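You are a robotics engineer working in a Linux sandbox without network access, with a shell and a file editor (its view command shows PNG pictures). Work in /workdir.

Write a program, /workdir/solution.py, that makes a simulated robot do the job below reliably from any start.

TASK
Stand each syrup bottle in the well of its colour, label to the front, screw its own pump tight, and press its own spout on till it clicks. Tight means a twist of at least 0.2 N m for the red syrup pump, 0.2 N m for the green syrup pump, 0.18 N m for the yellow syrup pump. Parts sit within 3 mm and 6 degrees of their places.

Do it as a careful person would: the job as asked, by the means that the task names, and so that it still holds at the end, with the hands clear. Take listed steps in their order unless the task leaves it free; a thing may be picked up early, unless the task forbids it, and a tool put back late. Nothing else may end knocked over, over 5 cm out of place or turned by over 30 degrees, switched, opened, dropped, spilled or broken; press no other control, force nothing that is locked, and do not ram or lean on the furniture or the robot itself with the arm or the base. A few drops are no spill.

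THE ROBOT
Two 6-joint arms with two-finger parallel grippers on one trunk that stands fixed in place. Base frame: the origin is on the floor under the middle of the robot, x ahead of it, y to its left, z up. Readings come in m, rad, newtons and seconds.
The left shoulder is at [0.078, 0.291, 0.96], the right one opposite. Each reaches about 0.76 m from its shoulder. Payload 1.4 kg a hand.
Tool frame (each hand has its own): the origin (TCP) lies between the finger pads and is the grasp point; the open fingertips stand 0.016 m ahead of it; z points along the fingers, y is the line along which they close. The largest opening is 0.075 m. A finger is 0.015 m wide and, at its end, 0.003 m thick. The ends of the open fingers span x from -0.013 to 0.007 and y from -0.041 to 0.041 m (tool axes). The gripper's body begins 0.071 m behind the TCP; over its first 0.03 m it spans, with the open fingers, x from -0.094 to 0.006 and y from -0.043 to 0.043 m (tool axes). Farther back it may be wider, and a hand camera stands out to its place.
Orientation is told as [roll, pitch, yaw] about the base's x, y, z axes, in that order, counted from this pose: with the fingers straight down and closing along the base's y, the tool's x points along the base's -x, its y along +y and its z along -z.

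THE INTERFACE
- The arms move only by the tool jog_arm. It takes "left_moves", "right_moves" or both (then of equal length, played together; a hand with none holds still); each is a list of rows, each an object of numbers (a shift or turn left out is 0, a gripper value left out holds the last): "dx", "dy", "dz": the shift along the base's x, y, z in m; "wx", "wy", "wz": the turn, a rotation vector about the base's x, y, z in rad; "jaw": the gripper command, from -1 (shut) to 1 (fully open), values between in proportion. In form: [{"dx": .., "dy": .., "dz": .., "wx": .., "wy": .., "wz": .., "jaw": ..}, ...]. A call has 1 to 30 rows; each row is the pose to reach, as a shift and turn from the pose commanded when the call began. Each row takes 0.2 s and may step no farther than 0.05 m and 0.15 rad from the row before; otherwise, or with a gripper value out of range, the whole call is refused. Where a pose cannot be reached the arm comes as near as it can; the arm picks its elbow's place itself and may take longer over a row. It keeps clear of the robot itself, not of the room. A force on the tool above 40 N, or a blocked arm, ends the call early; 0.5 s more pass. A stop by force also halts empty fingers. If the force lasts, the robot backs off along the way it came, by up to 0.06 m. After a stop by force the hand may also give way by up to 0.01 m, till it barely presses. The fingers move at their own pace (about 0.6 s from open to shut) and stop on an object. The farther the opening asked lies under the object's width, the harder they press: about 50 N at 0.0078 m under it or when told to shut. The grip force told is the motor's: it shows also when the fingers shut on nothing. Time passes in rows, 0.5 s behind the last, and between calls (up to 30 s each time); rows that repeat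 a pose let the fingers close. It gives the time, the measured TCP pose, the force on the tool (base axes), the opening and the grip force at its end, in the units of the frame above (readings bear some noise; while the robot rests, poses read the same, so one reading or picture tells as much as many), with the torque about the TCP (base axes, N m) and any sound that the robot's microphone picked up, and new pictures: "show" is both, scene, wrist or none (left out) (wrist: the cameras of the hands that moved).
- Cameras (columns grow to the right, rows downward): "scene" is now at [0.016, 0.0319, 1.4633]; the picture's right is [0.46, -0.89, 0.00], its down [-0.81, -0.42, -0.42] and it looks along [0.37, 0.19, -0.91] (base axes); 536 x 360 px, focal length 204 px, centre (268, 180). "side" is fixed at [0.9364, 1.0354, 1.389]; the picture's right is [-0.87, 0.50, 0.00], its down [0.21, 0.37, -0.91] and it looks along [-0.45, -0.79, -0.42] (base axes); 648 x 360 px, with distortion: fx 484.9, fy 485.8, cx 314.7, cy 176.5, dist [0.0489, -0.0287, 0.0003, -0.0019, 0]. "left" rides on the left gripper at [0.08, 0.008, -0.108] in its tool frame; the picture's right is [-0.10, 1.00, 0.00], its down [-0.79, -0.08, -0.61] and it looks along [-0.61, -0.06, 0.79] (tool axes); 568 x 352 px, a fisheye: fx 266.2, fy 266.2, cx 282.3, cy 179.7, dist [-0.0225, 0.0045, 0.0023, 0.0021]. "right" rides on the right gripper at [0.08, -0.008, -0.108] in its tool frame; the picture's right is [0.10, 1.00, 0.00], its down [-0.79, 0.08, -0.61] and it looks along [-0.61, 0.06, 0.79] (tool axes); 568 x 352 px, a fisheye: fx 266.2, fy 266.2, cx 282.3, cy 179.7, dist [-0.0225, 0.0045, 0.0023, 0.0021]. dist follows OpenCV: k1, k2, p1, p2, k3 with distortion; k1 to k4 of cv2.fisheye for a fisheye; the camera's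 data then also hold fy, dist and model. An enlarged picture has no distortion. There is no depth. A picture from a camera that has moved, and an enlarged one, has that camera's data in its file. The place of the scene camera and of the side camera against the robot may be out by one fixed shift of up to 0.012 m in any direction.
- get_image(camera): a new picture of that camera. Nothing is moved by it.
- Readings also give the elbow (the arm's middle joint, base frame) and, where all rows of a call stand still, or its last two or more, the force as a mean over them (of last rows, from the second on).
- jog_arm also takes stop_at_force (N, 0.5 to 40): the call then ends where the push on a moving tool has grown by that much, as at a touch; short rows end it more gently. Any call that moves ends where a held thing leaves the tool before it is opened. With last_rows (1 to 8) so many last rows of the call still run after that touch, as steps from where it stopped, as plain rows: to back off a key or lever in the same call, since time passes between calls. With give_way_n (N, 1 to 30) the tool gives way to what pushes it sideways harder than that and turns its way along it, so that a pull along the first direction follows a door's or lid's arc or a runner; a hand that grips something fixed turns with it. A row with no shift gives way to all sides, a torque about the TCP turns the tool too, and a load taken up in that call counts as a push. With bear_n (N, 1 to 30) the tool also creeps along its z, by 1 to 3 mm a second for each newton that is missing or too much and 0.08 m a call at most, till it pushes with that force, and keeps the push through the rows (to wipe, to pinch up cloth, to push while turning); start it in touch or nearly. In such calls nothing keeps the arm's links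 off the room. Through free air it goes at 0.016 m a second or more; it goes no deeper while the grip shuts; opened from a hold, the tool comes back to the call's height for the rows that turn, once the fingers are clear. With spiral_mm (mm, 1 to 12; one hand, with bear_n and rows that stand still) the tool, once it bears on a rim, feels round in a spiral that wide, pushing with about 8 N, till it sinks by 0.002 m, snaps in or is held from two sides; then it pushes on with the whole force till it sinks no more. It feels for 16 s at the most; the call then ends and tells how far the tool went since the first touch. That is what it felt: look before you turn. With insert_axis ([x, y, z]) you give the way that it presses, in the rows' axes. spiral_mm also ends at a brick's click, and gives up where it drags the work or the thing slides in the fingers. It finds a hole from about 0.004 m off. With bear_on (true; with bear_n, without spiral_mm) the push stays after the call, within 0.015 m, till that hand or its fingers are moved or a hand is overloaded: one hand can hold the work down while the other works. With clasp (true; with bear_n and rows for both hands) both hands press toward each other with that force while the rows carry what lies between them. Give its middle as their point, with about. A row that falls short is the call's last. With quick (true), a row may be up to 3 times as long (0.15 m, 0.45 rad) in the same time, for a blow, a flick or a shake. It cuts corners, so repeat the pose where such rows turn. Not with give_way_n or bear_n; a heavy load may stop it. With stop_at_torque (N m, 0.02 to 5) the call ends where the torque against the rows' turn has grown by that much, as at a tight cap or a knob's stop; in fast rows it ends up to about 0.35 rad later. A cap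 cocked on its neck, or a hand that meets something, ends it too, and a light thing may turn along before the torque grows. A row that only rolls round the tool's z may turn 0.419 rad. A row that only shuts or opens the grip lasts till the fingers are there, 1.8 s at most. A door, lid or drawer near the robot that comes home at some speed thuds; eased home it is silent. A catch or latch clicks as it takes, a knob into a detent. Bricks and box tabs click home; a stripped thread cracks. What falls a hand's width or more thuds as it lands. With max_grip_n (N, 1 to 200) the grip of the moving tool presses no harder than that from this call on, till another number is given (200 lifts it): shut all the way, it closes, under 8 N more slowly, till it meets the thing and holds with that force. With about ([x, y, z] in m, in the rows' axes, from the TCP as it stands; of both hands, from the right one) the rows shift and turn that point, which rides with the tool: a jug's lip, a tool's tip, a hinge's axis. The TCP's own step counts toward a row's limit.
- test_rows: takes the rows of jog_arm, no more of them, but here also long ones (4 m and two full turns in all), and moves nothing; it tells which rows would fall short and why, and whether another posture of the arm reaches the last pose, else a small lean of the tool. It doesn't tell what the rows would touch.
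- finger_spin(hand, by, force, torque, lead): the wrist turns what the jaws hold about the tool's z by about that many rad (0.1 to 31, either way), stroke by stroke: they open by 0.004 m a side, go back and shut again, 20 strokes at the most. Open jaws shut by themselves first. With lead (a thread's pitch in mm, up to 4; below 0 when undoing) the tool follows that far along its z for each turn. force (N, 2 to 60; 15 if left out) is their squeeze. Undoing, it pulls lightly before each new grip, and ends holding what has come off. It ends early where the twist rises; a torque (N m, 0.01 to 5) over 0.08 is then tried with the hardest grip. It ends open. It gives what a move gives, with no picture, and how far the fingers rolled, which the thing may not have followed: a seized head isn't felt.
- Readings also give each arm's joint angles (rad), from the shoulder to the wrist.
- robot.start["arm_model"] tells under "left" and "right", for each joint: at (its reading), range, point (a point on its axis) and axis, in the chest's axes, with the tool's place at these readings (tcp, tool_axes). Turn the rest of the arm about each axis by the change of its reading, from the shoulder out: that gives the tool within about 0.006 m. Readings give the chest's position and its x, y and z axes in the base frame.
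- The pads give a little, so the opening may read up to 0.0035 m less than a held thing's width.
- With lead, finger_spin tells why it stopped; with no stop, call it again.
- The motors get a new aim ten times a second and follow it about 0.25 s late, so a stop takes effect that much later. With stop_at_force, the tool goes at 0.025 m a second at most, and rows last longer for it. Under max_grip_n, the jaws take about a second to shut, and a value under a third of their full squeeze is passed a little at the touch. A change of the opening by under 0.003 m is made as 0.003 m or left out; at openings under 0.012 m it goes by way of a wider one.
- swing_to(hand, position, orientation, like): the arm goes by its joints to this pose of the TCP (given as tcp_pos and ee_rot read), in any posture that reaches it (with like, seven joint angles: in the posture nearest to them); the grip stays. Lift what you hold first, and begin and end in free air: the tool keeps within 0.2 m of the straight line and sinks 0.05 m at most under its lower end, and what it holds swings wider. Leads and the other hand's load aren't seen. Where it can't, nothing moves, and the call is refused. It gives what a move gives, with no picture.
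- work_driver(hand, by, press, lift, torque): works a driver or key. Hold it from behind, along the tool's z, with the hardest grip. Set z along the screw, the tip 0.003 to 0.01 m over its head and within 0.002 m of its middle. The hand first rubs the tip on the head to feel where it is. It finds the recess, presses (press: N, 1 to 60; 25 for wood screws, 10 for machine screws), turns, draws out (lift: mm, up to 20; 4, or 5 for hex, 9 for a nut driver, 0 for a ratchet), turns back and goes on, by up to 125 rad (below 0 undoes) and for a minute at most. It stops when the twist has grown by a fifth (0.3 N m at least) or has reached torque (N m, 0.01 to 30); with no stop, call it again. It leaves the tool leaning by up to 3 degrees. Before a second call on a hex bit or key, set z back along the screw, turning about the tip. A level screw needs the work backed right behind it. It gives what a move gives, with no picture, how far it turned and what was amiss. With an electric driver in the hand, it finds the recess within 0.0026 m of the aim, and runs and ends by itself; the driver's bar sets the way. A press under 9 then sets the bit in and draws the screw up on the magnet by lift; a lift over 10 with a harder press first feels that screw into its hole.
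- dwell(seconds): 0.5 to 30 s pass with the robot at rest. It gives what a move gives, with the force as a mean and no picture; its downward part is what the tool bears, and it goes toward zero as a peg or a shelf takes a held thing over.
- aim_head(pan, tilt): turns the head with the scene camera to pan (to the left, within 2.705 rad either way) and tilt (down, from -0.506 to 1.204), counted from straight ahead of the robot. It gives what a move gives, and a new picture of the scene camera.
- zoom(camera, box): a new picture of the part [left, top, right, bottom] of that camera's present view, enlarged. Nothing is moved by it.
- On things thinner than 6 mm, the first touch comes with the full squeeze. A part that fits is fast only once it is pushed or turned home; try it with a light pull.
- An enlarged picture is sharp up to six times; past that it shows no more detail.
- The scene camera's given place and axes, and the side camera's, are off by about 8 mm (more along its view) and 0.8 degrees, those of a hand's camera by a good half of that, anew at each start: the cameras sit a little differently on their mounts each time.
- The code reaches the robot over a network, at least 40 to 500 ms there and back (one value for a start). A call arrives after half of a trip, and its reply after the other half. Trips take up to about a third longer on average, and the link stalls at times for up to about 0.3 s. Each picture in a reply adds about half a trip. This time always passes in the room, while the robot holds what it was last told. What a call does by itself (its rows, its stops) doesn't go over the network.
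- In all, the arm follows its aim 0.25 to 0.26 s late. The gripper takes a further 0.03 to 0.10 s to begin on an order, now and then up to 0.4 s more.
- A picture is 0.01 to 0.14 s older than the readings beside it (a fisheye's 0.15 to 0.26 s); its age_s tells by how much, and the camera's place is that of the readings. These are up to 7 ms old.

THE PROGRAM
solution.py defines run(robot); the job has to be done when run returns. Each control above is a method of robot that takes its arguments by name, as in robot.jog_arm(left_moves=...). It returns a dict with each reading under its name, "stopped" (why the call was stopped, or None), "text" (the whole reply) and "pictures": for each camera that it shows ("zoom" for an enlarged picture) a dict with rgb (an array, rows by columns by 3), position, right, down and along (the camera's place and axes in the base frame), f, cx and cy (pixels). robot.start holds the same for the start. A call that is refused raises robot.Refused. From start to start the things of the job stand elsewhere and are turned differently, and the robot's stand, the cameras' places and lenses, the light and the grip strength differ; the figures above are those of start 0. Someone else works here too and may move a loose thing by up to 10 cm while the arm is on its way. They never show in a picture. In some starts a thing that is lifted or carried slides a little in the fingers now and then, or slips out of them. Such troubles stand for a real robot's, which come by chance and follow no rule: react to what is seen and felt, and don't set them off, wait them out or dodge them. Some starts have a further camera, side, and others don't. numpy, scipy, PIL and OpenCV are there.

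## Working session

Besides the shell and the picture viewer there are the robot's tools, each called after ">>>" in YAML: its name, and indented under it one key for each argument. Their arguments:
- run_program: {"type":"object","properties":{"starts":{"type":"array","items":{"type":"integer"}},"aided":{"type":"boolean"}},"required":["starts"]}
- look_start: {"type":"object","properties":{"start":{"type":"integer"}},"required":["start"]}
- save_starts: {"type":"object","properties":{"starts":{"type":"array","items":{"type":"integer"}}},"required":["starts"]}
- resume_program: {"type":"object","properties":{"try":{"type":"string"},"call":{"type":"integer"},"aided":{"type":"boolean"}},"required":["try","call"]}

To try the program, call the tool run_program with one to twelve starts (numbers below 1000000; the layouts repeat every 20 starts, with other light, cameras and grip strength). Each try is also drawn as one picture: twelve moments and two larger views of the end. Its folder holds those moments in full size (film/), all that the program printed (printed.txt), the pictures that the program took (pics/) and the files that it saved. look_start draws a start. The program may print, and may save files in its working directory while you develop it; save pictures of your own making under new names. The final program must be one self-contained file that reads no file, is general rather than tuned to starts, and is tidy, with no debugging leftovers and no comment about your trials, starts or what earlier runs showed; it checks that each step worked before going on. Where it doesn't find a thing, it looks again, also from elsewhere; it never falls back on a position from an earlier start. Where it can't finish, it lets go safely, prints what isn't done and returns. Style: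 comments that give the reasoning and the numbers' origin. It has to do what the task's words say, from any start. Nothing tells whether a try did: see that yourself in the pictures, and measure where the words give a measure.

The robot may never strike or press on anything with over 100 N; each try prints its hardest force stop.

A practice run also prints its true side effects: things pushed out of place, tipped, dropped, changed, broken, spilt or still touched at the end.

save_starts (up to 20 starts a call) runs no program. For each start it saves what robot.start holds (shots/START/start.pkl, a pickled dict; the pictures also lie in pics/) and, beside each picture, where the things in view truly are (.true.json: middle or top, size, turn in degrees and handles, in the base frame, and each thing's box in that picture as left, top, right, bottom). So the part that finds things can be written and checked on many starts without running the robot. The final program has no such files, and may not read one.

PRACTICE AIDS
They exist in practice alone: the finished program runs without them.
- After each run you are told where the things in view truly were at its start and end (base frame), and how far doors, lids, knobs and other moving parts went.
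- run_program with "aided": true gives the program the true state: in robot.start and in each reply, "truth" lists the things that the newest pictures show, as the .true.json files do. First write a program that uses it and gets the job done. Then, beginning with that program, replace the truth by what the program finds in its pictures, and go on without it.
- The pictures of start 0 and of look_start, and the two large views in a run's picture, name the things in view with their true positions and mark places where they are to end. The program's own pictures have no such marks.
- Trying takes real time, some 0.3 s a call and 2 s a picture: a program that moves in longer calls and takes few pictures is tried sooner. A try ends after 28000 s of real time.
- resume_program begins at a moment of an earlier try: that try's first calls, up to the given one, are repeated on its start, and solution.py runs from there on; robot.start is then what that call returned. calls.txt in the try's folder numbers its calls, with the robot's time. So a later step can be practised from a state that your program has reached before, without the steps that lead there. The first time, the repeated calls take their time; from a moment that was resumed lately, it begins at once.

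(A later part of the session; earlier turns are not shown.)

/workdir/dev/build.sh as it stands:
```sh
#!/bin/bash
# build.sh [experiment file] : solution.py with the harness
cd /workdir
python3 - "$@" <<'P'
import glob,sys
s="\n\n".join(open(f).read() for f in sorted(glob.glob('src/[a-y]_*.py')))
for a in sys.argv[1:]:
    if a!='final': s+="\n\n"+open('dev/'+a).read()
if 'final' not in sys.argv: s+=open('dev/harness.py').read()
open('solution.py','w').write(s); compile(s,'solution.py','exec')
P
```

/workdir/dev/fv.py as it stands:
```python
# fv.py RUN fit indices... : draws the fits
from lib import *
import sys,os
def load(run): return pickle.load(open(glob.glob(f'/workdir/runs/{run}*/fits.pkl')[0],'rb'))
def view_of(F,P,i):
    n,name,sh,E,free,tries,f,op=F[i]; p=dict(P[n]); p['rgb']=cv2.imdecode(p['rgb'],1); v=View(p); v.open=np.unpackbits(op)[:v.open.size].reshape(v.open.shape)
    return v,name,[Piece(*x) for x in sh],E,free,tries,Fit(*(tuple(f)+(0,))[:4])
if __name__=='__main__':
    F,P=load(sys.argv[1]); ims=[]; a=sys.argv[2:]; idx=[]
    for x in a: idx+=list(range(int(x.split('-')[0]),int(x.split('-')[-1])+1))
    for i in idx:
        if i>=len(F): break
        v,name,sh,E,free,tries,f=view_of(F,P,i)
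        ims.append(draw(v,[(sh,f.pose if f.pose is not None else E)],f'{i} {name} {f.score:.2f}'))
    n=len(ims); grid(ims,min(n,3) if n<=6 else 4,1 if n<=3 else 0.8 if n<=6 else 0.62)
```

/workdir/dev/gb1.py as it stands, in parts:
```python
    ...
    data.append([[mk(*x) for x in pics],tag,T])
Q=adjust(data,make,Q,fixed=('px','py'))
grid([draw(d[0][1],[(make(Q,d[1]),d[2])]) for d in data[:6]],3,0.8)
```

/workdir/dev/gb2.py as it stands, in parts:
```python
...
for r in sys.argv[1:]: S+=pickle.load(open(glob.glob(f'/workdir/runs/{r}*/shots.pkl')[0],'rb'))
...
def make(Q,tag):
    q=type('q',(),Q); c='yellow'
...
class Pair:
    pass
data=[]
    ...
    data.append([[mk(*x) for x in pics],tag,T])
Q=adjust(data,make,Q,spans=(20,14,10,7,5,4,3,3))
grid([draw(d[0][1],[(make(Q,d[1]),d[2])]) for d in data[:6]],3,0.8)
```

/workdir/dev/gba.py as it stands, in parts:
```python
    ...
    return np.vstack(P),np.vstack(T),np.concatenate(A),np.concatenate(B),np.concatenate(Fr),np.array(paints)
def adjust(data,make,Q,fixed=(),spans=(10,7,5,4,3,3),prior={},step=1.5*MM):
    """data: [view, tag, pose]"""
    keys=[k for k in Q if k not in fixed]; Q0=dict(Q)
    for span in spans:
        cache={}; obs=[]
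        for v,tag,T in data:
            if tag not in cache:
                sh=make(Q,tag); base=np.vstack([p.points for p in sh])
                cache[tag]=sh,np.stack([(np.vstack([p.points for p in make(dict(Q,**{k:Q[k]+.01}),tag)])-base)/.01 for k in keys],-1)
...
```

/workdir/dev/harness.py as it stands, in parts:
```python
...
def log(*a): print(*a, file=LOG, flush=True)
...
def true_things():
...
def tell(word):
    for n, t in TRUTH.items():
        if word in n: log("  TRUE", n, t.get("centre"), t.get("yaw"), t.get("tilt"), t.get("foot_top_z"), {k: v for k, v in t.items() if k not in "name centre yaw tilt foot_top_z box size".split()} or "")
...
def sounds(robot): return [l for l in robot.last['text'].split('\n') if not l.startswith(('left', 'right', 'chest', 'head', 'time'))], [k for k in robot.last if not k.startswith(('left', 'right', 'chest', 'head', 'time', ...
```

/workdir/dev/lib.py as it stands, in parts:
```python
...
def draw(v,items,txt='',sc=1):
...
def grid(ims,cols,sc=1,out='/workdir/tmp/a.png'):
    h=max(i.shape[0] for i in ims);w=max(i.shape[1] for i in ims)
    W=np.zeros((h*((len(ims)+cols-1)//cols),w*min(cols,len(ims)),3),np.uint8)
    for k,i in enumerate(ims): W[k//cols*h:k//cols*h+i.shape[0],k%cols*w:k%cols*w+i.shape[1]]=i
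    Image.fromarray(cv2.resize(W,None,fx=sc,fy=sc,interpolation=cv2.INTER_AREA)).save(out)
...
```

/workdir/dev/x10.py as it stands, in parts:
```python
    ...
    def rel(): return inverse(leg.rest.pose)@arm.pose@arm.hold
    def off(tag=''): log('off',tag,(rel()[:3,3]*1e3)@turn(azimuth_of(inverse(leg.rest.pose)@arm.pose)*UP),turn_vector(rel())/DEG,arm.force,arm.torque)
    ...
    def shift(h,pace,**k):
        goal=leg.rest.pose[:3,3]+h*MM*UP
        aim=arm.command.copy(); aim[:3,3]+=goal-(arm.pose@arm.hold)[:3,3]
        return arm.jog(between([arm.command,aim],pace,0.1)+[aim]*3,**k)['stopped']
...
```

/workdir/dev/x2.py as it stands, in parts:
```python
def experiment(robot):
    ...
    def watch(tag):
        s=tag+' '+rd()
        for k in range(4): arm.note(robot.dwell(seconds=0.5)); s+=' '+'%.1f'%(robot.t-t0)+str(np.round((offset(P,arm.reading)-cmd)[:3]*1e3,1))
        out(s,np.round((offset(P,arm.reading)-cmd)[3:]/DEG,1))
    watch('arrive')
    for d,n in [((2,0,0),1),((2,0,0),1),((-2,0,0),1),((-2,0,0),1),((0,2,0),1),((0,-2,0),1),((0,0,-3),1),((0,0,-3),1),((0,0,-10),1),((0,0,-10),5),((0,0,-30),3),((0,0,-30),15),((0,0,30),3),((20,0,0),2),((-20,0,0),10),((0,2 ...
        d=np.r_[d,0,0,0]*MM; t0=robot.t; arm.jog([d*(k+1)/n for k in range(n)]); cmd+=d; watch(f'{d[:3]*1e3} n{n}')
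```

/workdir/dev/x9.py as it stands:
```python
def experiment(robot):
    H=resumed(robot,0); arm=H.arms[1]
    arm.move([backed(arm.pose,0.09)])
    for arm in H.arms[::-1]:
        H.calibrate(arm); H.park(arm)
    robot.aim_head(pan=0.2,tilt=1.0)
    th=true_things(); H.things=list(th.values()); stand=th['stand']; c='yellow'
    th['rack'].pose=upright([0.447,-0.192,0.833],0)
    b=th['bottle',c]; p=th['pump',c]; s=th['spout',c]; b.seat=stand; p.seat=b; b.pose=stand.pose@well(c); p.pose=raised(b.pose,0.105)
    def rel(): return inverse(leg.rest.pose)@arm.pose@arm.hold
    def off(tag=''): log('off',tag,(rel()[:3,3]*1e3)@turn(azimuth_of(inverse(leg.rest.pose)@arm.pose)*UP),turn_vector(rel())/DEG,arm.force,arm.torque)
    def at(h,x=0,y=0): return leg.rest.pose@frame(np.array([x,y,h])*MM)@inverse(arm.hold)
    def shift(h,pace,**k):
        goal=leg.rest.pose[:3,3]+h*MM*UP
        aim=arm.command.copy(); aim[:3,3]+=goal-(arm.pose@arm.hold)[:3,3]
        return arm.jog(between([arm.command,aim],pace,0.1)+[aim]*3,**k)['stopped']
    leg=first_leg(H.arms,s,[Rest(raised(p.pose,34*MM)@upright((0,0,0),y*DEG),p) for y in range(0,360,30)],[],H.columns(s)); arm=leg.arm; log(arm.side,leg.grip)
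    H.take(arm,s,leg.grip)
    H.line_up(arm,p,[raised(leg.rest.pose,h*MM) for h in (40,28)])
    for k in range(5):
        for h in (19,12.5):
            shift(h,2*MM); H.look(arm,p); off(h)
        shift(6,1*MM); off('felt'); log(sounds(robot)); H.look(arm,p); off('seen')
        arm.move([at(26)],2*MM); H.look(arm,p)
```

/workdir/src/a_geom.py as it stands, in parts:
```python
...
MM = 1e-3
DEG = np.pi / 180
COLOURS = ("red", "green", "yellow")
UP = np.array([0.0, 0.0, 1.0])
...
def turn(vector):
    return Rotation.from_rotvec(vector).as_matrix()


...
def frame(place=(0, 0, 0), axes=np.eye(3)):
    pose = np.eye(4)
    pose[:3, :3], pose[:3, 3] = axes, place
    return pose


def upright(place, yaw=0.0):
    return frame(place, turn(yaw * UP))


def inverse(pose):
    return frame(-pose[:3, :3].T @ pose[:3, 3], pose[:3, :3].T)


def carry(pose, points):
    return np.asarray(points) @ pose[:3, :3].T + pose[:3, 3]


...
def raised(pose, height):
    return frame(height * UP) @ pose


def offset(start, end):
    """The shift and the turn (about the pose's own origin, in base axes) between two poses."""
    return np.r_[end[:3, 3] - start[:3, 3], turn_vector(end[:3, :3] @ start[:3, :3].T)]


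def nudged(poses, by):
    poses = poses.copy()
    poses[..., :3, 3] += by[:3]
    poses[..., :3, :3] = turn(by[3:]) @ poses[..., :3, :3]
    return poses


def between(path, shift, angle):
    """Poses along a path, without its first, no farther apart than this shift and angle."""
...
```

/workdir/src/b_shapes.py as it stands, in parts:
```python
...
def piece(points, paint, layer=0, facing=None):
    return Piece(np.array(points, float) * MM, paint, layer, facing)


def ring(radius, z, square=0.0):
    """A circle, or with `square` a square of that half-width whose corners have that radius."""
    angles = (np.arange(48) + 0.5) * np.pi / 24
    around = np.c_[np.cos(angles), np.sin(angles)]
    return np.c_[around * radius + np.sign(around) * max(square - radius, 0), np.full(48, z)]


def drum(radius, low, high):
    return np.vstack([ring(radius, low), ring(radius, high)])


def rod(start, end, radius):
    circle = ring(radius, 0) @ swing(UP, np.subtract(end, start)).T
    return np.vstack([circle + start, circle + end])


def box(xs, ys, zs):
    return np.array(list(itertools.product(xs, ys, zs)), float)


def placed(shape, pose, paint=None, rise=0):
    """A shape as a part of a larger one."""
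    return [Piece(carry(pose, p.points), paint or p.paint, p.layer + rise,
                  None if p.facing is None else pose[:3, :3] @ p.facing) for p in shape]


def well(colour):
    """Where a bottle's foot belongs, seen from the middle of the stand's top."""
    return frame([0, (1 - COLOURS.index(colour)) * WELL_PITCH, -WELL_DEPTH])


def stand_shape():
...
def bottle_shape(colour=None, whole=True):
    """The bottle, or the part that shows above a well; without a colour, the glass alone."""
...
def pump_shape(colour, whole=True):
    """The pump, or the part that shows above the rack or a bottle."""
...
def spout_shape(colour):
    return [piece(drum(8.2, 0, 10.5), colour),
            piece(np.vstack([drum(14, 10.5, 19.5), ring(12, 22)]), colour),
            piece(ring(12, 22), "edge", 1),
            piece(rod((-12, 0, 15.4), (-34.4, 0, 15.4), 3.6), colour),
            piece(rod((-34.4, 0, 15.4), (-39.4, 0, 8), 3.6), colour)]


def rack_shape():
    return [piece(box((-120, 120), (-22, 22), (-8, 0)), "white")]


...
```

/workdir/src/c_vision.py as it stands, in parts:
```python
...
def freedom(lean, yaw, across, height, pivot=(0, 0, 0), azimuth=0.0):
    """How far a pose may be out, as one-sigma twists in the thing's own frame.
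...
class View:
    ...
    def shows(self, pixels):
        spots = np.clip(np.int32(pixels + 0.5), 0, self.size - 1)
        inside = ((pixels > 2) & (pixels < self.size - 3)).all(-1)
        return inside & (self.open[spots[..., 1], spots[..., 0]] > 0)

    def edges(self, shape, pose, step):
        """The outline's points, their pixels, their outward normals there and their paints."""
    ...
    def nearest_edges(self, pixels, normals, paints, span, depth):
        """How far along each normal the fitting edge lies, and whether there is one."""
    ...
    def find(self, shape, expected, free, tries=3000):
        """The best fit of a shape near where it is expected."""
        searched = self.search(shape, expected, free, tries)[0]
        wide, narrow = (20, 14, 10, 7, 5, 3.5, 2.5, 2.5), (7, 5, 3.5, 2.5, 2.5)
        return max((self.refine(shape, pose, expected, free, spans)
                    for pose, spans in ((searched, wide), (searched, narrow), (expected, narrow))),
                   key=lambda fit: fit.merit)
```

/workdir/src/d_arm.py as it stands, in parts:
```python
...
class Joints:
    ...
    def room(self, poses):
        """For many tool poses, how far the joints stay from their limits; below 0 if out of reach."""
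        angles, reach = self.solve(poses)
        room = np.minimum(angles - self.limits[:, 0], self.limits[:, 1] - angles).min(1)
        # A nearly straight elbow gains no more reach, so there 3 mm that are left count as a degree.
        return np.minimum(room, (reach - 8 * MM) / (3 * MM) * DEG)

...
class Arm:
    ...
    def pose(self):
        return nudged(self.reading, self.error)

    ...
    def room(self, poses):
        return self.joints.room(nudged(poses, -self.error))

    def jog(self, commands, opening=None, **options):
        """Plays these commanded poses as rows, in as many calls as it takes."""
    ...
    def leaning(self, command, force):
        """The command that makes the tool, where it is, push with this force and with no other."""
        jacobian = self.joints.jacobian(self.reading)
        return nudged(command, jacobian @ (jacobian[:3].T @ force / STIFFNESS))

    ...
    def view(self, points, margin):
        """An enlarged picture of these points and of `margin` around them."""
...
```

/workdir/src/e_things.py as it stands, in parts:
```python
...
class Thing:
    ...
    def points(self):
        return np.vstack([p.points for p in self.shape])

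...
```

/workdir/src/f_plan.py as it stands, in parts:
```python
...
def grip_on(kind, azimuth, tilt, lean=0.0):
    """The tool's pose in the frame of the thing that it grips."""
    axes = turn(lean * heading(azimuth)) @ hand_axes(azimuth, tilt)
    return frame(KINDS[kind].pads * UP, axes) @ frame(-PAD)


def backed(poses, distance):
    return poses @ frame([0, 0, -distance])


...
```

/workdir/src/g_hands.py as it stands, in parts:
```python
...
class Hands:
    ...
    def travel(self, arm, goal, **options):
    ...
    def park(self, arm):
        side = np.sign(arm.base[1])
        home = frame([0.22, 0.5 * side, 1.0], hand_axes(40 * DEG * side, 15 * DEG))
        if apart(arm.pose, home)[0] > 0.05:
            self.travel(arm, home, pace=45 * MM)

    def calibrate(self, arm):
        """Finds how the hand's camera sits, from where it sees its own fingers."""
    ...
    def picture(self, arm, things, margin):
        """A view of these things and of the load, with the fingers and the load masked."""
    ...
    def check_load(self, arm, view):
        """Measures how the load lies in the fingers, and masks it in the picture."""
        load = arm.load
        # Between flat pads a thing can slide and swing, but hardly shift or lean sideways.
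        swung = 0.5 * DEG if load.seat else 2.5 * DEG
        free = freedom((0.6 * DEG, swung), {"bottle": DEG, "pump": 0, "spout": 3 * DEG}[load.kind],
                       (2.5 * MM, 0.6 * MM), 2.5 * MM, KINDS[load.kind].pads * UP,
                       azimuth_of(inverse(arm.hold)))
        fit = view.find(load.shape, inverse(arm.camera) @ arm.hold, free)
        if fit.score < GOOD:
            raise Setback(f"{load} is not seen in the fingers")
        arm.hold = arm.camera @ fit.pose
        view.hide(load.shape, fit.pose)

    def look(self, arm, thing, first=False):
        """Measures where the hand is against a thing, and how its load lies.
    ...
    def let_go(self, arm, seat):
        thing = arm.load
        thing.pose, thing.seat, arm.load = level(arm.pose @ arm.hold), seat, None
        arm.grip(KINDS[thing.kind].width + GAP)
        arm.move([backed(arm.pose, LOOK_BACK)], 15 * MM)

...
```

>>> resume_program:
  try: "026_start0"
  call: 248
  aided: true

```text
start 0: the program ran to its end; ended at 520 s after 42 calls; force stops 0; side effects: none; picture: runs/029_start0/film.png
truly, at the start (base frame, m): syrup stand middle [0.437, 0.131, 0.749], turned -140.0 degrees; red syrup bottle middle [0.436, 0.424, 0.794], turned -83.0 degrees; green syrup bottle middle [0.531, 0.356, 0.794], turned -83.0 degrees; yellow syrup bottle middle [0.363, 0.334, 0.794], turned -83.0 degrees; red syrup pump middle [0.532, -0.193, 0.807], turned -90.0 degrees; red pump spout middle [0.36, -0.108, 0.745], turned -90.0 degrees; green syrup pump middle [0.362, -0.192, 0.807], turned -90.0 degrees; green pump spout middle [0.473, -0.108, 0.745], turned 173.0 degrees; yellow syrup pump middle [0.447, -0.192, 0.807], turned -90.0 degrees; yellow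 pump spout middle [0.53, -0.109, 0.745], turned -90.0 degrees; syrup bottle tray middle [0.442, 0.384, 0.735], turned -83.0 degrees; syrup pump tray middle [0.448, -0.15, 0.781], turned -90.0 degrees
truly, at the end (base frame, m): syrup stand middle [0.437, 0.131, 0.749], turned -140.0 degrees; red syrup bottle middle [0.436, 0.424, 0.794], turned -83.0 degrees; green syrup bottle middle [0.531, 0.356, 0.794], turned -83.0 degrees; yellow syrup bottle middle [0.371, 0.075, 0.799], turned -140.0 degrees; red syrup pump middle [0.533, -0.193, 0.807], turned -90.0 degrees; red pump spout middle [0.361, -0.108, 0.745], turned -90.0 degrees; green syrup pump middle [0.363, -0.192, 0.807], turned -90.0 degrees; green pump spout middle [0.473, -0.108, 0.745], turned 173.0 degrees; yellow syrup pump middle [0.371, 0.075, 0.818], turned -29.0 degrees; yellow pump spout middle [0.361, 0.066, 0.89], turned -49.0 degrees; syrup bottle tray middle [0.442, 0.384, 0.735], turned -83.0 degrees
```

```bash
cd /workdir/dev; grep -E "TRUE|^[-0-9]" ../runs/029_start0/log.txt | cut -c1-200; grep -c "fit the" ../runs/029_start0/log.txt
python3 - <<'E'
s=open('gb1.py').read()
a=s.index("Q=dict("); b=s.index("class Pair")
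s=s[:a]+'''Q=dict(bx=0.,by=0.,byaw=0.,sx=0.,sy=0.,sz=34.,syaw=90.,lx=0.,ly=0.,r0=8.2,h0=10.5,r1=14.,h1=19.5,r2=12.,h2=22.,nz=15.4,nx=-34.4,nr=3.6,tx=-39.4,tz=8.,tr=3.6)
def make(Q,tag):
    q=type('q',(),Q); c='yellow'
    B=well(c)@upright([q.bx*MM,q.by*MM,0],q.byaw*DEG); P=raised(B,0.1051)
    sp=[piece(drum(q.r0,0,q.h0),c),piece(np.vstack([drum(q.r1,q.h0,q.h1),ring(q.r2,q.h2)]),c),piece(ring(q.r2,q.h2),'edge',1),
        piece(rod((-12,0,q.nz),(q.nx,0,q.nz),q.nr),c),piece(rod((q.nx,0,q.nz),(q.tx,0,q.tz),q.tr),c)]
    return stand_shape()+placed(bottle_shape(c,False),B,rise=3)+placed(pump_shape(c,False),P,rise=6)+placed(sp,P@frame(np.array([q.sx,q.sy,q.sz])*MM,turn([q.lx*DEG,q.ly*DEG,0])@turn(q.syaw*DEG*UP)),rise=9)
'''+s[b:]
s=s.replace("fixed=('px','py')","spans=(20,14,10,7,5,4,3,3)")
open('gb2.py','w').write(s)
E
python3 gb2.py 029
```

```text
  TRUE yellow syrup bottle [0.371, 0.075, 0.799] -140.0 0 [0.739, 0.859] 
  TRUE yellow syrup pump [0.371, 0.075, 0.818] -29.0 0 [0.749, 0.888] 
  TRUE yellow pump spout [0.361, 0.066, 0.89] -49.0 0 [0.879, 0.901] 
91.0
8
median miss 0.21 bx=0.28(0.03) by=-0.77(0.03) byaw=-0.04(0.06) sx=0.08(0.02) sy=0.42(0.03) sz=35.44(0.03) syaw=90.40(0.08) lx=0.09(0.06) ly=-0.27(0.06) r0=7.87(0.03) h0=10.76(0.05) r1=13.94(0.02) h1=19.87(0.06) r2=11.98(0.02) h2=21.88(0.03) nz=14.57(0.05) nx=-36.25(0.06) nr=3.07(0.02) tx=-40.11(0.05) tz=8.92(0.06) tr=3.74(0.02)
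```

View /workdir/tmp/a.png

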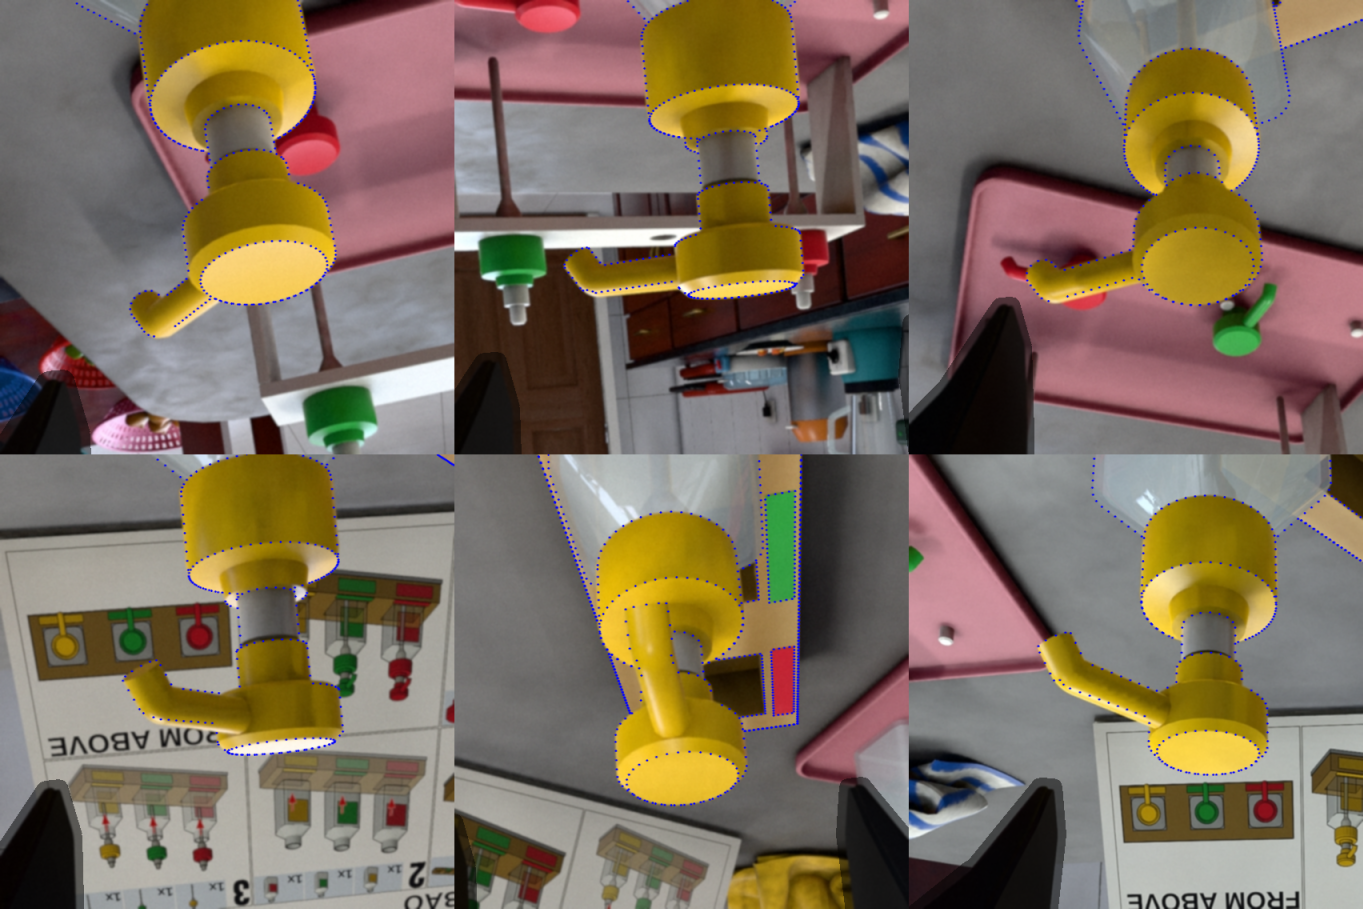

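```bash
cd /workdir/dev; python3 - <<'E'
s=open('gb2.py').read()
s=s.replace("nz=15.4,nx=-34.4,nr=3.6,tx=-39.4,tz=8.,tr=3.6","n0=16.5,nz=15.,nx=-34.,nr=3.8,tx=-40.,tz=9.,tr=3.6,kx=-34.,kz=15.").replace("sz=34.","sz=35.4")
s=s.replace("rod((-12,0,q.nz),(q.nx,0,q.nz),q.nr),c),piece(rod((q.nx,0,q.nz),(q.tx,0,q.tz),q.tr),c)","np.vstack([rod((-12,0,q.n0),(q.nx,0,q.nz),q.nr),rod((q.kx,0,q.kz),(q.tx,0,q.tz),q.tr)[:48]]),c),piece(rod((q.kx,0,q.kz),(q.tx,0,q.tz),q.tr),c)")
s=s.replace("grid([draw(d[0][1],[(make(Q,d[1]),d[2])]) for d in data[:6]],3,0.8)","grid([draw(d[0][1],[(make(Q,d[1]),d[2])])[200:520,100:480] for d in [data[k] for k in (1,3,5)]],3,1)")
open('gb2.py','w').write(s)
E
python3 gb2.py 029
```

```text
median miss 0.20 bx=0.28(0.03) by=-0.77(0.03) byaw=-0.03(0.07) sx=0.08(0.02) sy=0.42(0.03) sz=35.44(0.03) syaw=90.38(0.08) lx=0.05(0.06) ly=-0.26(0.06) r0=7.87(0.03) h0=10.74(0.05) r1=13.93(0.02) h1=19.88(0.06) r2=11.98(0.02) h2=21.87(0.03) n0=15.93(0.07) nz=15.06(0.11) nx=-33.61(2.06) nr=3.78(0.02) tx=-40.10(0.05) tz=8.87(0.06) tr=3.72(0.02) kx=-35.48(0.12) kz=15.68(0.15)
```

View /workdir/tmp/a.png

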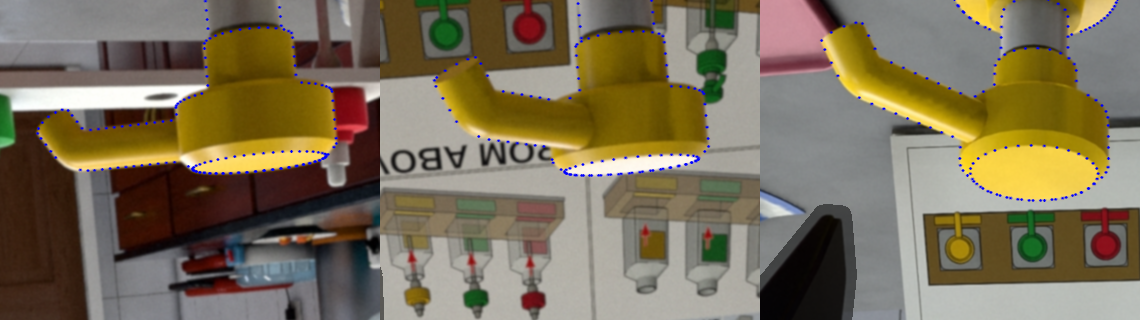

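```bash
cd /workdir; python3 - <<'E'
p='src/b_shapes.py'; s=open(p).read()
a=s.index("    return [piece(drum(8.2"); b=s.index("def rack_shape")
s=s[:a]+'''    return [piece(drum(7.9, 0, 10.8), colour),
            piece(np.vstack([drum(13.95, 10.8, 19.9), ring(12, 21.9)]), colour),
            piece(ring(12, 21.9), "edge", 1),
            piece(rod((-12, 0, 15.95), (-35.3, 0, 15.2), 3.8), colour),
            piece(rod((-35.3, 0, 15.5), (-40.1, 0, 8.9), 3.7), colour)]


'''+s[b:]
open(p,'w').write(s)
p='src/g_hands.py'; s=open(p).read()
s=s.replace('''        fit = view.find(load.shape, inverse(arm.camera) @ arm.hold, free)
''','''        # Against a thing of its own colour the load has no edges to go by.
        shape = load.shape
        for other in self.things:
            if other.colour == load.colour and other is not load:
                shape += placed([p for p in other.shape if p.paint == load.colour],
                                inverse(arm.pose @ arm.hold) @ other.pose, "cover", 20)
        fit = view.find(shape, inverse(arm.camera) @ arm.hold, free)
''')
open(p,'w').write(s)
s=open('dev/x9.py').read()
s=s[:s.index("    for k in range(5)")]+'''    for k in range(4):
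        for h in (19,12.5):
            shift(h,2*MM); H.look(arm,p); off(h)
        shift(0,1*MM); H.look(arm,p); off('in')
        if rel()[2,3]<4*MM: break
        shift(24,2*MM); H.look(arm,p)
    line=arm.reading; base=nudged(arm.reading,arm.lag)
    for F in range(8,40,4):
        aim=arm.leaning(base,-F*UP)
        arm.jog(between([arm.command,aim],1*MM,0.1)+[aim]*2); snd=sounds(robot)
        seen=H.look(arm,p); off(F); log('off    pump',(inverse(p.pose)@seen)[:3,3]*1e3,'drift',offset(line,arm.reading)*[1e3,1e3,1e3,57,57,57],snd)
        if snd[0] or snd[1] or arm.force[2]>32: break
    arm.jog(between([arm.command,base],2*MM,0.1)+[base]*2); H.look(arm,p); off('eased')
    H.let_go(arm,p); s.pose=leg.rest.pose; seen=H.look(arm,s,True); log('off',(inverse(p.pose)@seen)[:3,3]*1e3); tell('yellow')
'''
open('dev/x10.py','w').write(s)
E
dev/build.sh x10.py
```

```text
(no output)
```

>>> resume_program:
  try: "018_start0"
  call: 192
  aided: true

```text
start 0: the program ran to its end; ended at 448 s after 53 calls; force stops 0; side effects: none; picture: runs/030_start0/film.png
truly, at the start (base frame, m): syrup stand middle [0.437, 0.131, 0.749], turned -140.0 degrees; red syrup bottle middle [0.436, 0.424, 0.794], turned -83.0 degrees; green syrup bottle middle [0.531, 0.356, 0.794], turned -83.0 degrees; yellow syrup bottle middle [0.363, 0.334, 0.794], turned -83.0 degrees; red syrup pump middle [0.532, -0.193, 0.807], turned -90.0 degrees; red pump spout middle [0.36, -0.108, 0.745], turned -90.0 degrees; green syrup pump middle [0.362, -0.192, 0.807], turned -90.0 degrees; green pump spout middle [0.473, -0.108, 0.745], turned 173.0 degrees; yellow syrup pump middle [0.447, -0.192, 0.807], turned -90.0 degrees; yellow pump spout middle [0.53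, -0.109, 0.745], turned -90.0 degrees; syrup bottle tray middle [0.442, 0.384, 0.735], turned -83.0 degrees; syrup pump tray middle [0.448, -0.15, 0.781], turned -90.0 degrees
truly, at the end (base frame, m): syrup stand middle [0.437, 0.131, 0.749], turned -140.0 degrees; red syrup bottle middle [0.436, 0.424, 0.794], turned -83.0 degrees; green syrup bottle middle [0.531, 0.356, 0.794], turned -83.0 degrees; yellow syrup bottle middle [0.372, 0.076, 0.799], turned -140.0 degrees; red syrup pump middle [0.533, -0.193, 0.807], turned -90.0 degrees; red pump spout middle [0.361, -0.108, 0.745], turned -90.0 degrees; green syrup pump middle [0.363, -0.192, 0.807], turned -90.0 degrees; green pump spout middle [0.473, -0.108, 0.745], turned 173.0 degrees; yellow syrup pump middle [0.372, 0.076, 0.818], turned -29.0 degrees; yellow pump spout middle [0.361, 0.066, 0.889], turned -49.0 degrees; syrup pump tray middle [0.448, -0.15, 0.782], turned -90.0 degrees; syrup bottle tray middle [0.442, 0.384, 0.735], turned -83.0 degrees
CRASH                         ~~~~~~^^^^^^^^^^^^
  File "solution.py", line 1019, in look
    seen = sight([thing], 14 * MM, 0.3 * DEG, 2 * DEG, 0.8 * MM, 2 * MM)
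  File "solution.py", line 1005, in sight
    raise Lost(f"{guide} is not where it was")
<run_path>.Lost: the yellow spout is not where it was
```

```bash
cd /workdir; grep -E "^off|TRUE" runs/030_start0/log.txt | cut -c1-250; grep "spout" runs/030_start0/log.txt | grep fit | cut -c1-130 | head -12
```

```text
off 19 [ 0.89 -0.5  18.79] [ 0.19  0.55 -0.02] [-0.2 -0.7  0.7] [ 0.   -0.01 -0.01]
off 12.5 [ 0.02 -0.77 11.98] [0.17 0.59 0.08] [ 0.2 -0.1  1. ] [0.   0.03 0.  ]
off in [ 0.69 -0.19  1.13] [ 0.06 -0.28  0.26] [-0.1 -0.5  2.6] [-0.03  0.05 -0.02]
off 8 [0.72 0.02 1.1 ] [-0.14 -0.66  0.64] [-2.4 -1.2 10.5] [-0.05  0.04 -0.01]
off    pump [-0.04 -0.35  0.23] drift [ 0.5   0.92 -1.59 -0.07 -0.16  0.34] ([], [])
off 12 [0.36 0.11 0.07] [-0.37 -0.2   0.66] [-0.9 -2.6 17. ] [-0.09  0.1   0.03]
off    pump [ 0.04 -0.5   0.26] drift [ 0.38  0.24 -3.   -0.34 -0.04  0.41] (['heard: snap'], ['heard'])
off eased [ 2.59  0.31 -1.97] [-0.38  1.03  0.7 ] [-0.9 -1.2 -0.7] [0.02 0.03 0.  ]
  fit4 #16 fit the yellow spout f867 score 0.98 shown 1.00 m 0.95 d [-1.14 -4.33 -5.08] [-1.09  1.98  3.9 ] 0.27s
  fit5 #18 fit the yellow spout f973 score 0.98 shown 1.00 m 0.96 d [ 0.96 -0.18  0.82] [ 0.35 -0.03  0.11] 0.19s
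  fit6 #21 fit the yellow spout f833 score 0.69 shown 1.00 m 0.78 d [0.22 0.22 0.54] [ 0.08 -0.11  0.04] 0.19s
  fit7 #25 check_load the yellow spout f934 score 0.71 shown 0.71 m 0.79 d [-1.37 -0.06 -1.2 ] [ 0.11  0.27 -0.05] 0.11s
  fit9 #28 check_load the yellow spout f645 score 0.69 shown 0.70 m 0.77 d [-0.23  0.05  0.11] [0.07 0.06 0.04] 0.10s
  fit12 #31 check_load the yellow spout f693 score 0.85 shown 0.70 m 0.87 d [ 0.09 -0.02 -0.04] [-0.   -0.   -0.03] 0.09s
  fit15 #34 check_load the yellow spout f724 score 0.90 shown 0.67 m 0.93 d [-0.12 -0.03  0.01] [-0.04  0.21 -0.06] 0.10s
  fit18 #37 check_load the yellow spout f764 score 0.87 shown 0.67 m 0.91 d [ 0.04  0.03 -0.03] [ 0.03 -0.    0.06] 0.09s
  fit21 #40 check_load the yellow spout f823 score 0.88 shown 0.65 m 0.92 d [ 0.1  -0.02 -0.04] [-0.09 -0.02  0.21] 0.09s
  fit24 #43 check_load the yellow spout f824 score 0.91 shown 0.66 m 0.94 d [-0.22  0.03  0.14] [-0.02  0.1   0.04] 0.10s
  fit27 #46 check_load the yellow spout f830 score 0.89 shown 0.65 m 0.93 d [ 0.1  -0.04 -0.11] [-0.02  0.16 -0.03] 0.10s
  fit30 #49 check_load the yellow spout f805 score 0.86 shown 0.66 m 0.91 d [ 0.25  0.07 -0.09] [0.05 0.08 0.  ] 0.09s
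```

```bash
cd /workdir; grep "fit" runs/030_start0/log.txt | cut -c1-130 | tail -9; grep heard runs/030_start0/log.txt | head -2 | cut -c1-250; cd dev; python3 fv.py 030 6 31 33
```

```text
  fit25 #43 fit the yellow pump f824 score 0.93 shown 0.76 m 0.84 d [-0.04 -0.35  0.23] [-0.7  -0.07  0.  ] 0.13s
  fit26 #45 fit the stand f555 score 0.91 shown 0.73 m 0.87 d [0.27 1.24 0.29] [ 0.69  0.19 -0.  ] 0.50s
  fit27 #46 check_load the yellow spout f830 score 0.89 shown 0.65 m 0.93 d [ 0.1  -0.04 -0.11] [-0.02  0.16 -0.03] 0.10s
  fit28 #46 fit the yellow pump f830 score 0.90 shown 0.75 m 0.82 d [ 0.04 -0.5   0.26] [-0.67 -0.1  -0.  ] 0.13s
  fit29 #48 fit the stand f559 score 0.74 shown 0.71 m 0.86 d [-0.95  0.44  4.08] [ 1.34  0.34 -0.  ] 0.47s
  fit30 #49 check_load the yellow spout f805 score 0.86 shown 0.66 m 0.91 d [ 0.25  0.07 -0.09] [0.05 0.08 0.  ] 0.09s
  fit31 #49 fit the yellow pump f805 score 0.78 shown 0.76 m 0.70 d [-0.08  1.06  2.57] [-0.3  -0.23  0.  ] 0.11s
  fit32 #52 fit the stand f716 score 0.84 shown 0.90 m 0.92 d [ 0.22 -0.54 -1.68] [ 0.19 -0.04  0.02] 0.75s
  fit33 #53 fit the yellow spout f1329 score 0.50 shown 1.00 m 0.65 d [ 0.44  0.09 -0.32] [-0.2  -0.04  0.61] 0.12s
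  #44 t437 r n9 to [-2.92 -3.22 -5.44] [-0.93  0.84  0.01]  at [379.3  69.  900.8] w26.4 F [-0.9, -2.6, 17.0] T [-0.09, 0.1, 0.03]  {'heard': 'snap'}
off    pump [ 0.04 -0.5   0.26] drift [ 0.38  0.24 -3.   -0.34 -0.04  0.41] (['heard: snap'], ['heard'])
```

View /workdir/tmp/a.png

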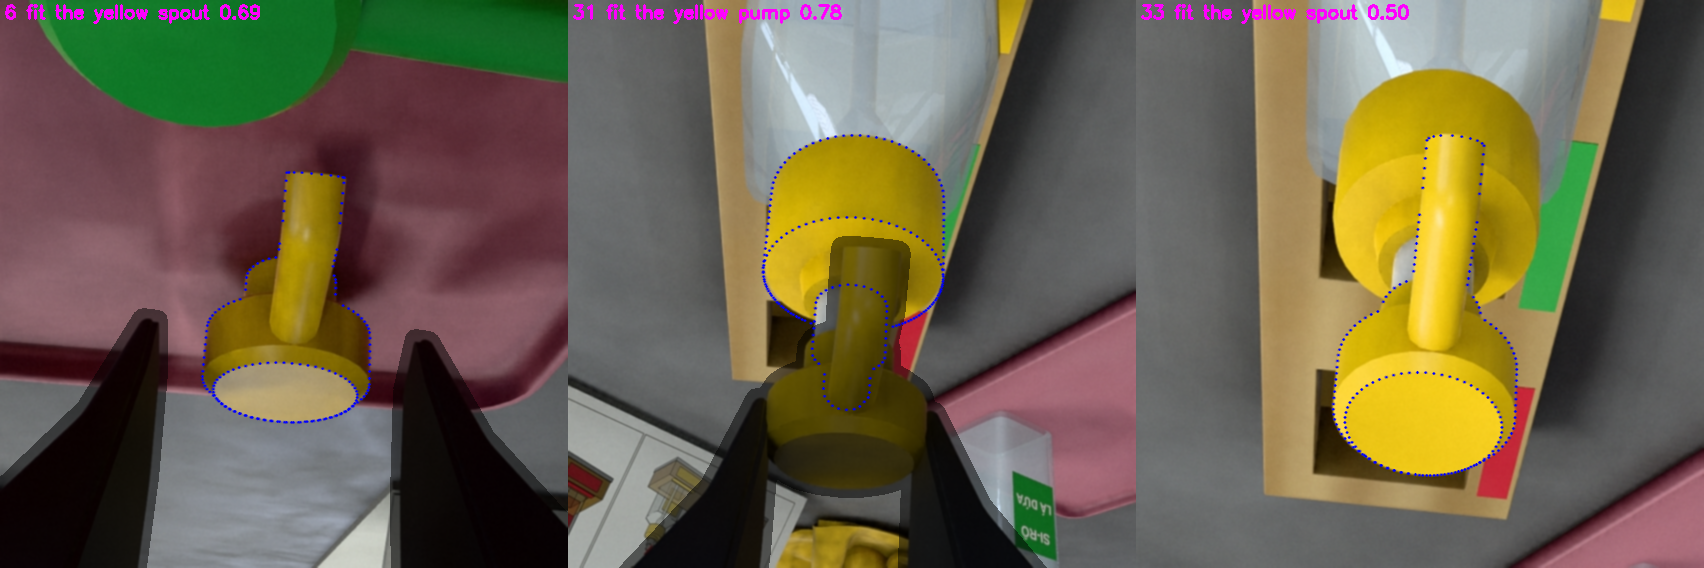

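```bash
cd /workdir/dev; cat > fd.py <<'E'
# fd.py RUN i... : which outline points find an edge (green) and which do not (blue)
from fv import *
F,P=load(sys.argv[1]); ims=[]
for i in map(int,sys.argv[2:]):
    v,name,sh,E,free,tries,f=view_of(F,P,i); T=f.pose if f.pose is not None else E
    depth=np.linalg.norm(carry(T,sh[0].points.mean(0))); pts,px,nm,pa=v.edges(sh,T,np.clip(6*depth/v.focal,MM,4*MM)); s=v.shows(px); px,nm,pa=px[s],nm[s],pa[s]
    off,found=v.nearest_edges(px,nm,pa,2.5,depth); im=np.clip(v.rgb,0,255).astype(np.uint8); im[v.open==0]//=2
    for u,o,g in zip(px,off,found): cv2.circle(im,tuple(np.int32(u+.5)),2,(0,255,0) if g and abs(o)<1.5 else (255,128,0) if g else (0,0,255),-1)
    lo=np.maximum(np.int32(px.min(0))-30,0); hi=np.int32(px.max(0))+30; ims.append(im[lo[1]:hi[1],lo[0]:hi[0]])
grid(ims,len(ims))
E
python3 fd.py 030 6 7 5
```

```text
(no output)
```

View /workdir/tmp/a.png

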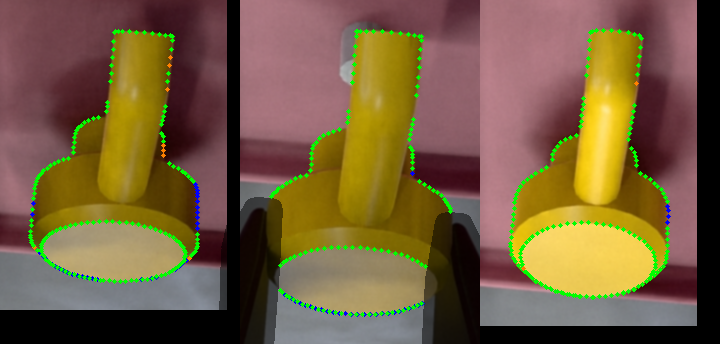

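```bash
cd /workdir; cat > dev/x13.py <<'E'
def experiment(robot):
    H=Hands(robot); S=[]
    for arm in H.arms:
        H.calibrate(arm); H.park(arm)
    robot.aim_head(pan=0.2,tilt=1.0)
    th=true_things(); H.things=list(th.values()); rack=th['rack']; arm=H.arms[1]
    for c,az,tilt,back in (('green',30,30,90),('yellow',-20,40,90),('yellow',60,25,100),('red',10,45,80),('green',80,45,120)):
        g=backed(frame(th['pump',c].pose[:3,3])@grip_on('pump',az*DEG,tilt*DEG),back*MM)
        if arm.room(g[None])[0]<3*DEG: continue
        H.travel(arm,g,opening=0.075)
        group=[rack]+[th['pump',k] for k in COLOURS]
        v=H.picture(arm,group,35*MM)
        f=H.fit(v,arm.pose@arm.camera,group,freedom(2.5*DEG,4*DEG,11*MM,8*MM),12000)
        S.append(('rack',arm.side,f.pose,[(v.picture_,np.packbits(v.open))]))
    pickle.dump(S,open('shots.pkl','wb'))
E
dev/build.sh x13.py
```

```text
(no output)
```

>>> run_program:
  starts: [0]
  aided: true

```text
start 0: the program ran to its end; ended at 41 s after 23 calls; force stops 0; side effects: none; picture: runs/031_start0/film.png
truly, at the start (base frame, m): syrup stand middle [0.437, 0.131, 0.749], turned -140.0 degrees; red syrup bottle middle [0.436, 0.424, 0.794], turned -83.0 degrees; green syrup bottle middle [0.531, 0.356, 0.794], turned -83.0 degrees; yellow syrup bottle middle [0.363, 0.334, 0.794], turned -83.0 degrees; red syrup pump middle [0.532, -0.193, 0.807], turned -90.0 degrees; red pump spout middle [0.36, -0.108, 0.745], turned -90.0 degrees; green syrup pump middle [0.362, -0.192, 0.807], turned -90.0 degrees; green pump spout middle [0.473, -0.108, 0.745], turned 173.0 degrees; yellow syrup pump middle [0.447, -0.192, 0.807], turned -90.0 degrees; yellow pump spout middle [0.53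, -0.109, 0.745], turned -90.0 degrees; syrup bottle tray middle [0.442, 0.384, 0.735], turned -83.0 degrees; syrup pump tray middle [0.448, -0.15, 0.781], turned -90.0 degrees
truly, at the end (base frame, m): syrup stand middle [0.437, 0.131, 0.749], turned -140.0 degrees; red syrup bottle middle [0.436, 0.424, 0.794], turned -83.0 degrees; green syrup bottle middle [0.531, 0.356, 0.794], turned -83.0 degrees; yellow syrup bottle middle [0.363, 0.334, 0.794], turned -83.0 degrees; red syrup pump middle [0.532, -0.193, 0.807], turned -90.0 degrees; red pump spout middle [0.36, -0.108, 0.745], turned -90.0 degrees; green syrup pump middle [0.362, -0.192, 0.807], turned -90.0 degrees; green pump spout middle [0.473, -0.108, 0.745], turned 173.0 degrees; yellow syrup pump middle [0.447, -0.192, 0.807], turned -90.0 degrees; yellow pump spout middle [0.53, -0.109, 0.745], turned -90.0 degrees; syrup pump tray middle [0.448, -0.15, 0.781], turned -90.0 degrees; syrup bottle tray middle [0.442, 0.384, 0.735], turned -83.0 degrees; striped tea towel middle [0.721, -0.282, 0.753], its own corners [[0.765, -0.164, 0.731], [0.721, -0.301, 0.731], [0.646, -0.362, 0.731], [0.778, -0.278, 0.765]], 20% lying open
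```

```bash
cd /workdir/dev; python3 - <<'E'
s=open('gb1.py').read()
a=s.index("Q=dict("); b=s.index("class Pair")
s=s[:a]+'''Q=dict(L=120.,W=22.,t=8.,y=0.,x=0.,z=0.)
def make(Q,tag):
    q=type('q',(),Q)
    sh=[piece(box((q.x-q.L,q.x+q.L),(q.y-q.W,q.y+q.W),(q.z-q.t,q.z)),'white'),piece(box((q.x-q.L,q.x+q.L),(q.y-q.W,q.y+q.W),(q.z,)),'edge',1)]
    for c,x in (('red',85.3),('yellow',0),('green',-85)): sh+=placed(pump_shape(c,False),frame([x*MM,0,0]),rise=3)
    return sh
'''+s[b:]
s=s.replace("fixed=('px','py')","spans=(10,7,5,4,3,3)").replace("d[0][1]","d[0][0]").replace("3,0.8)","3,0.7)")
open('gb3.py','w').write(s)
E
python3 gb3.py 031
```

```text
median miss 0.15 L=118.20(0.08) W=22.04(0.02) t=6.33(0.05) y=-0.15(0.03) x=0.22(0.09) z=-0.24(0.04)
```

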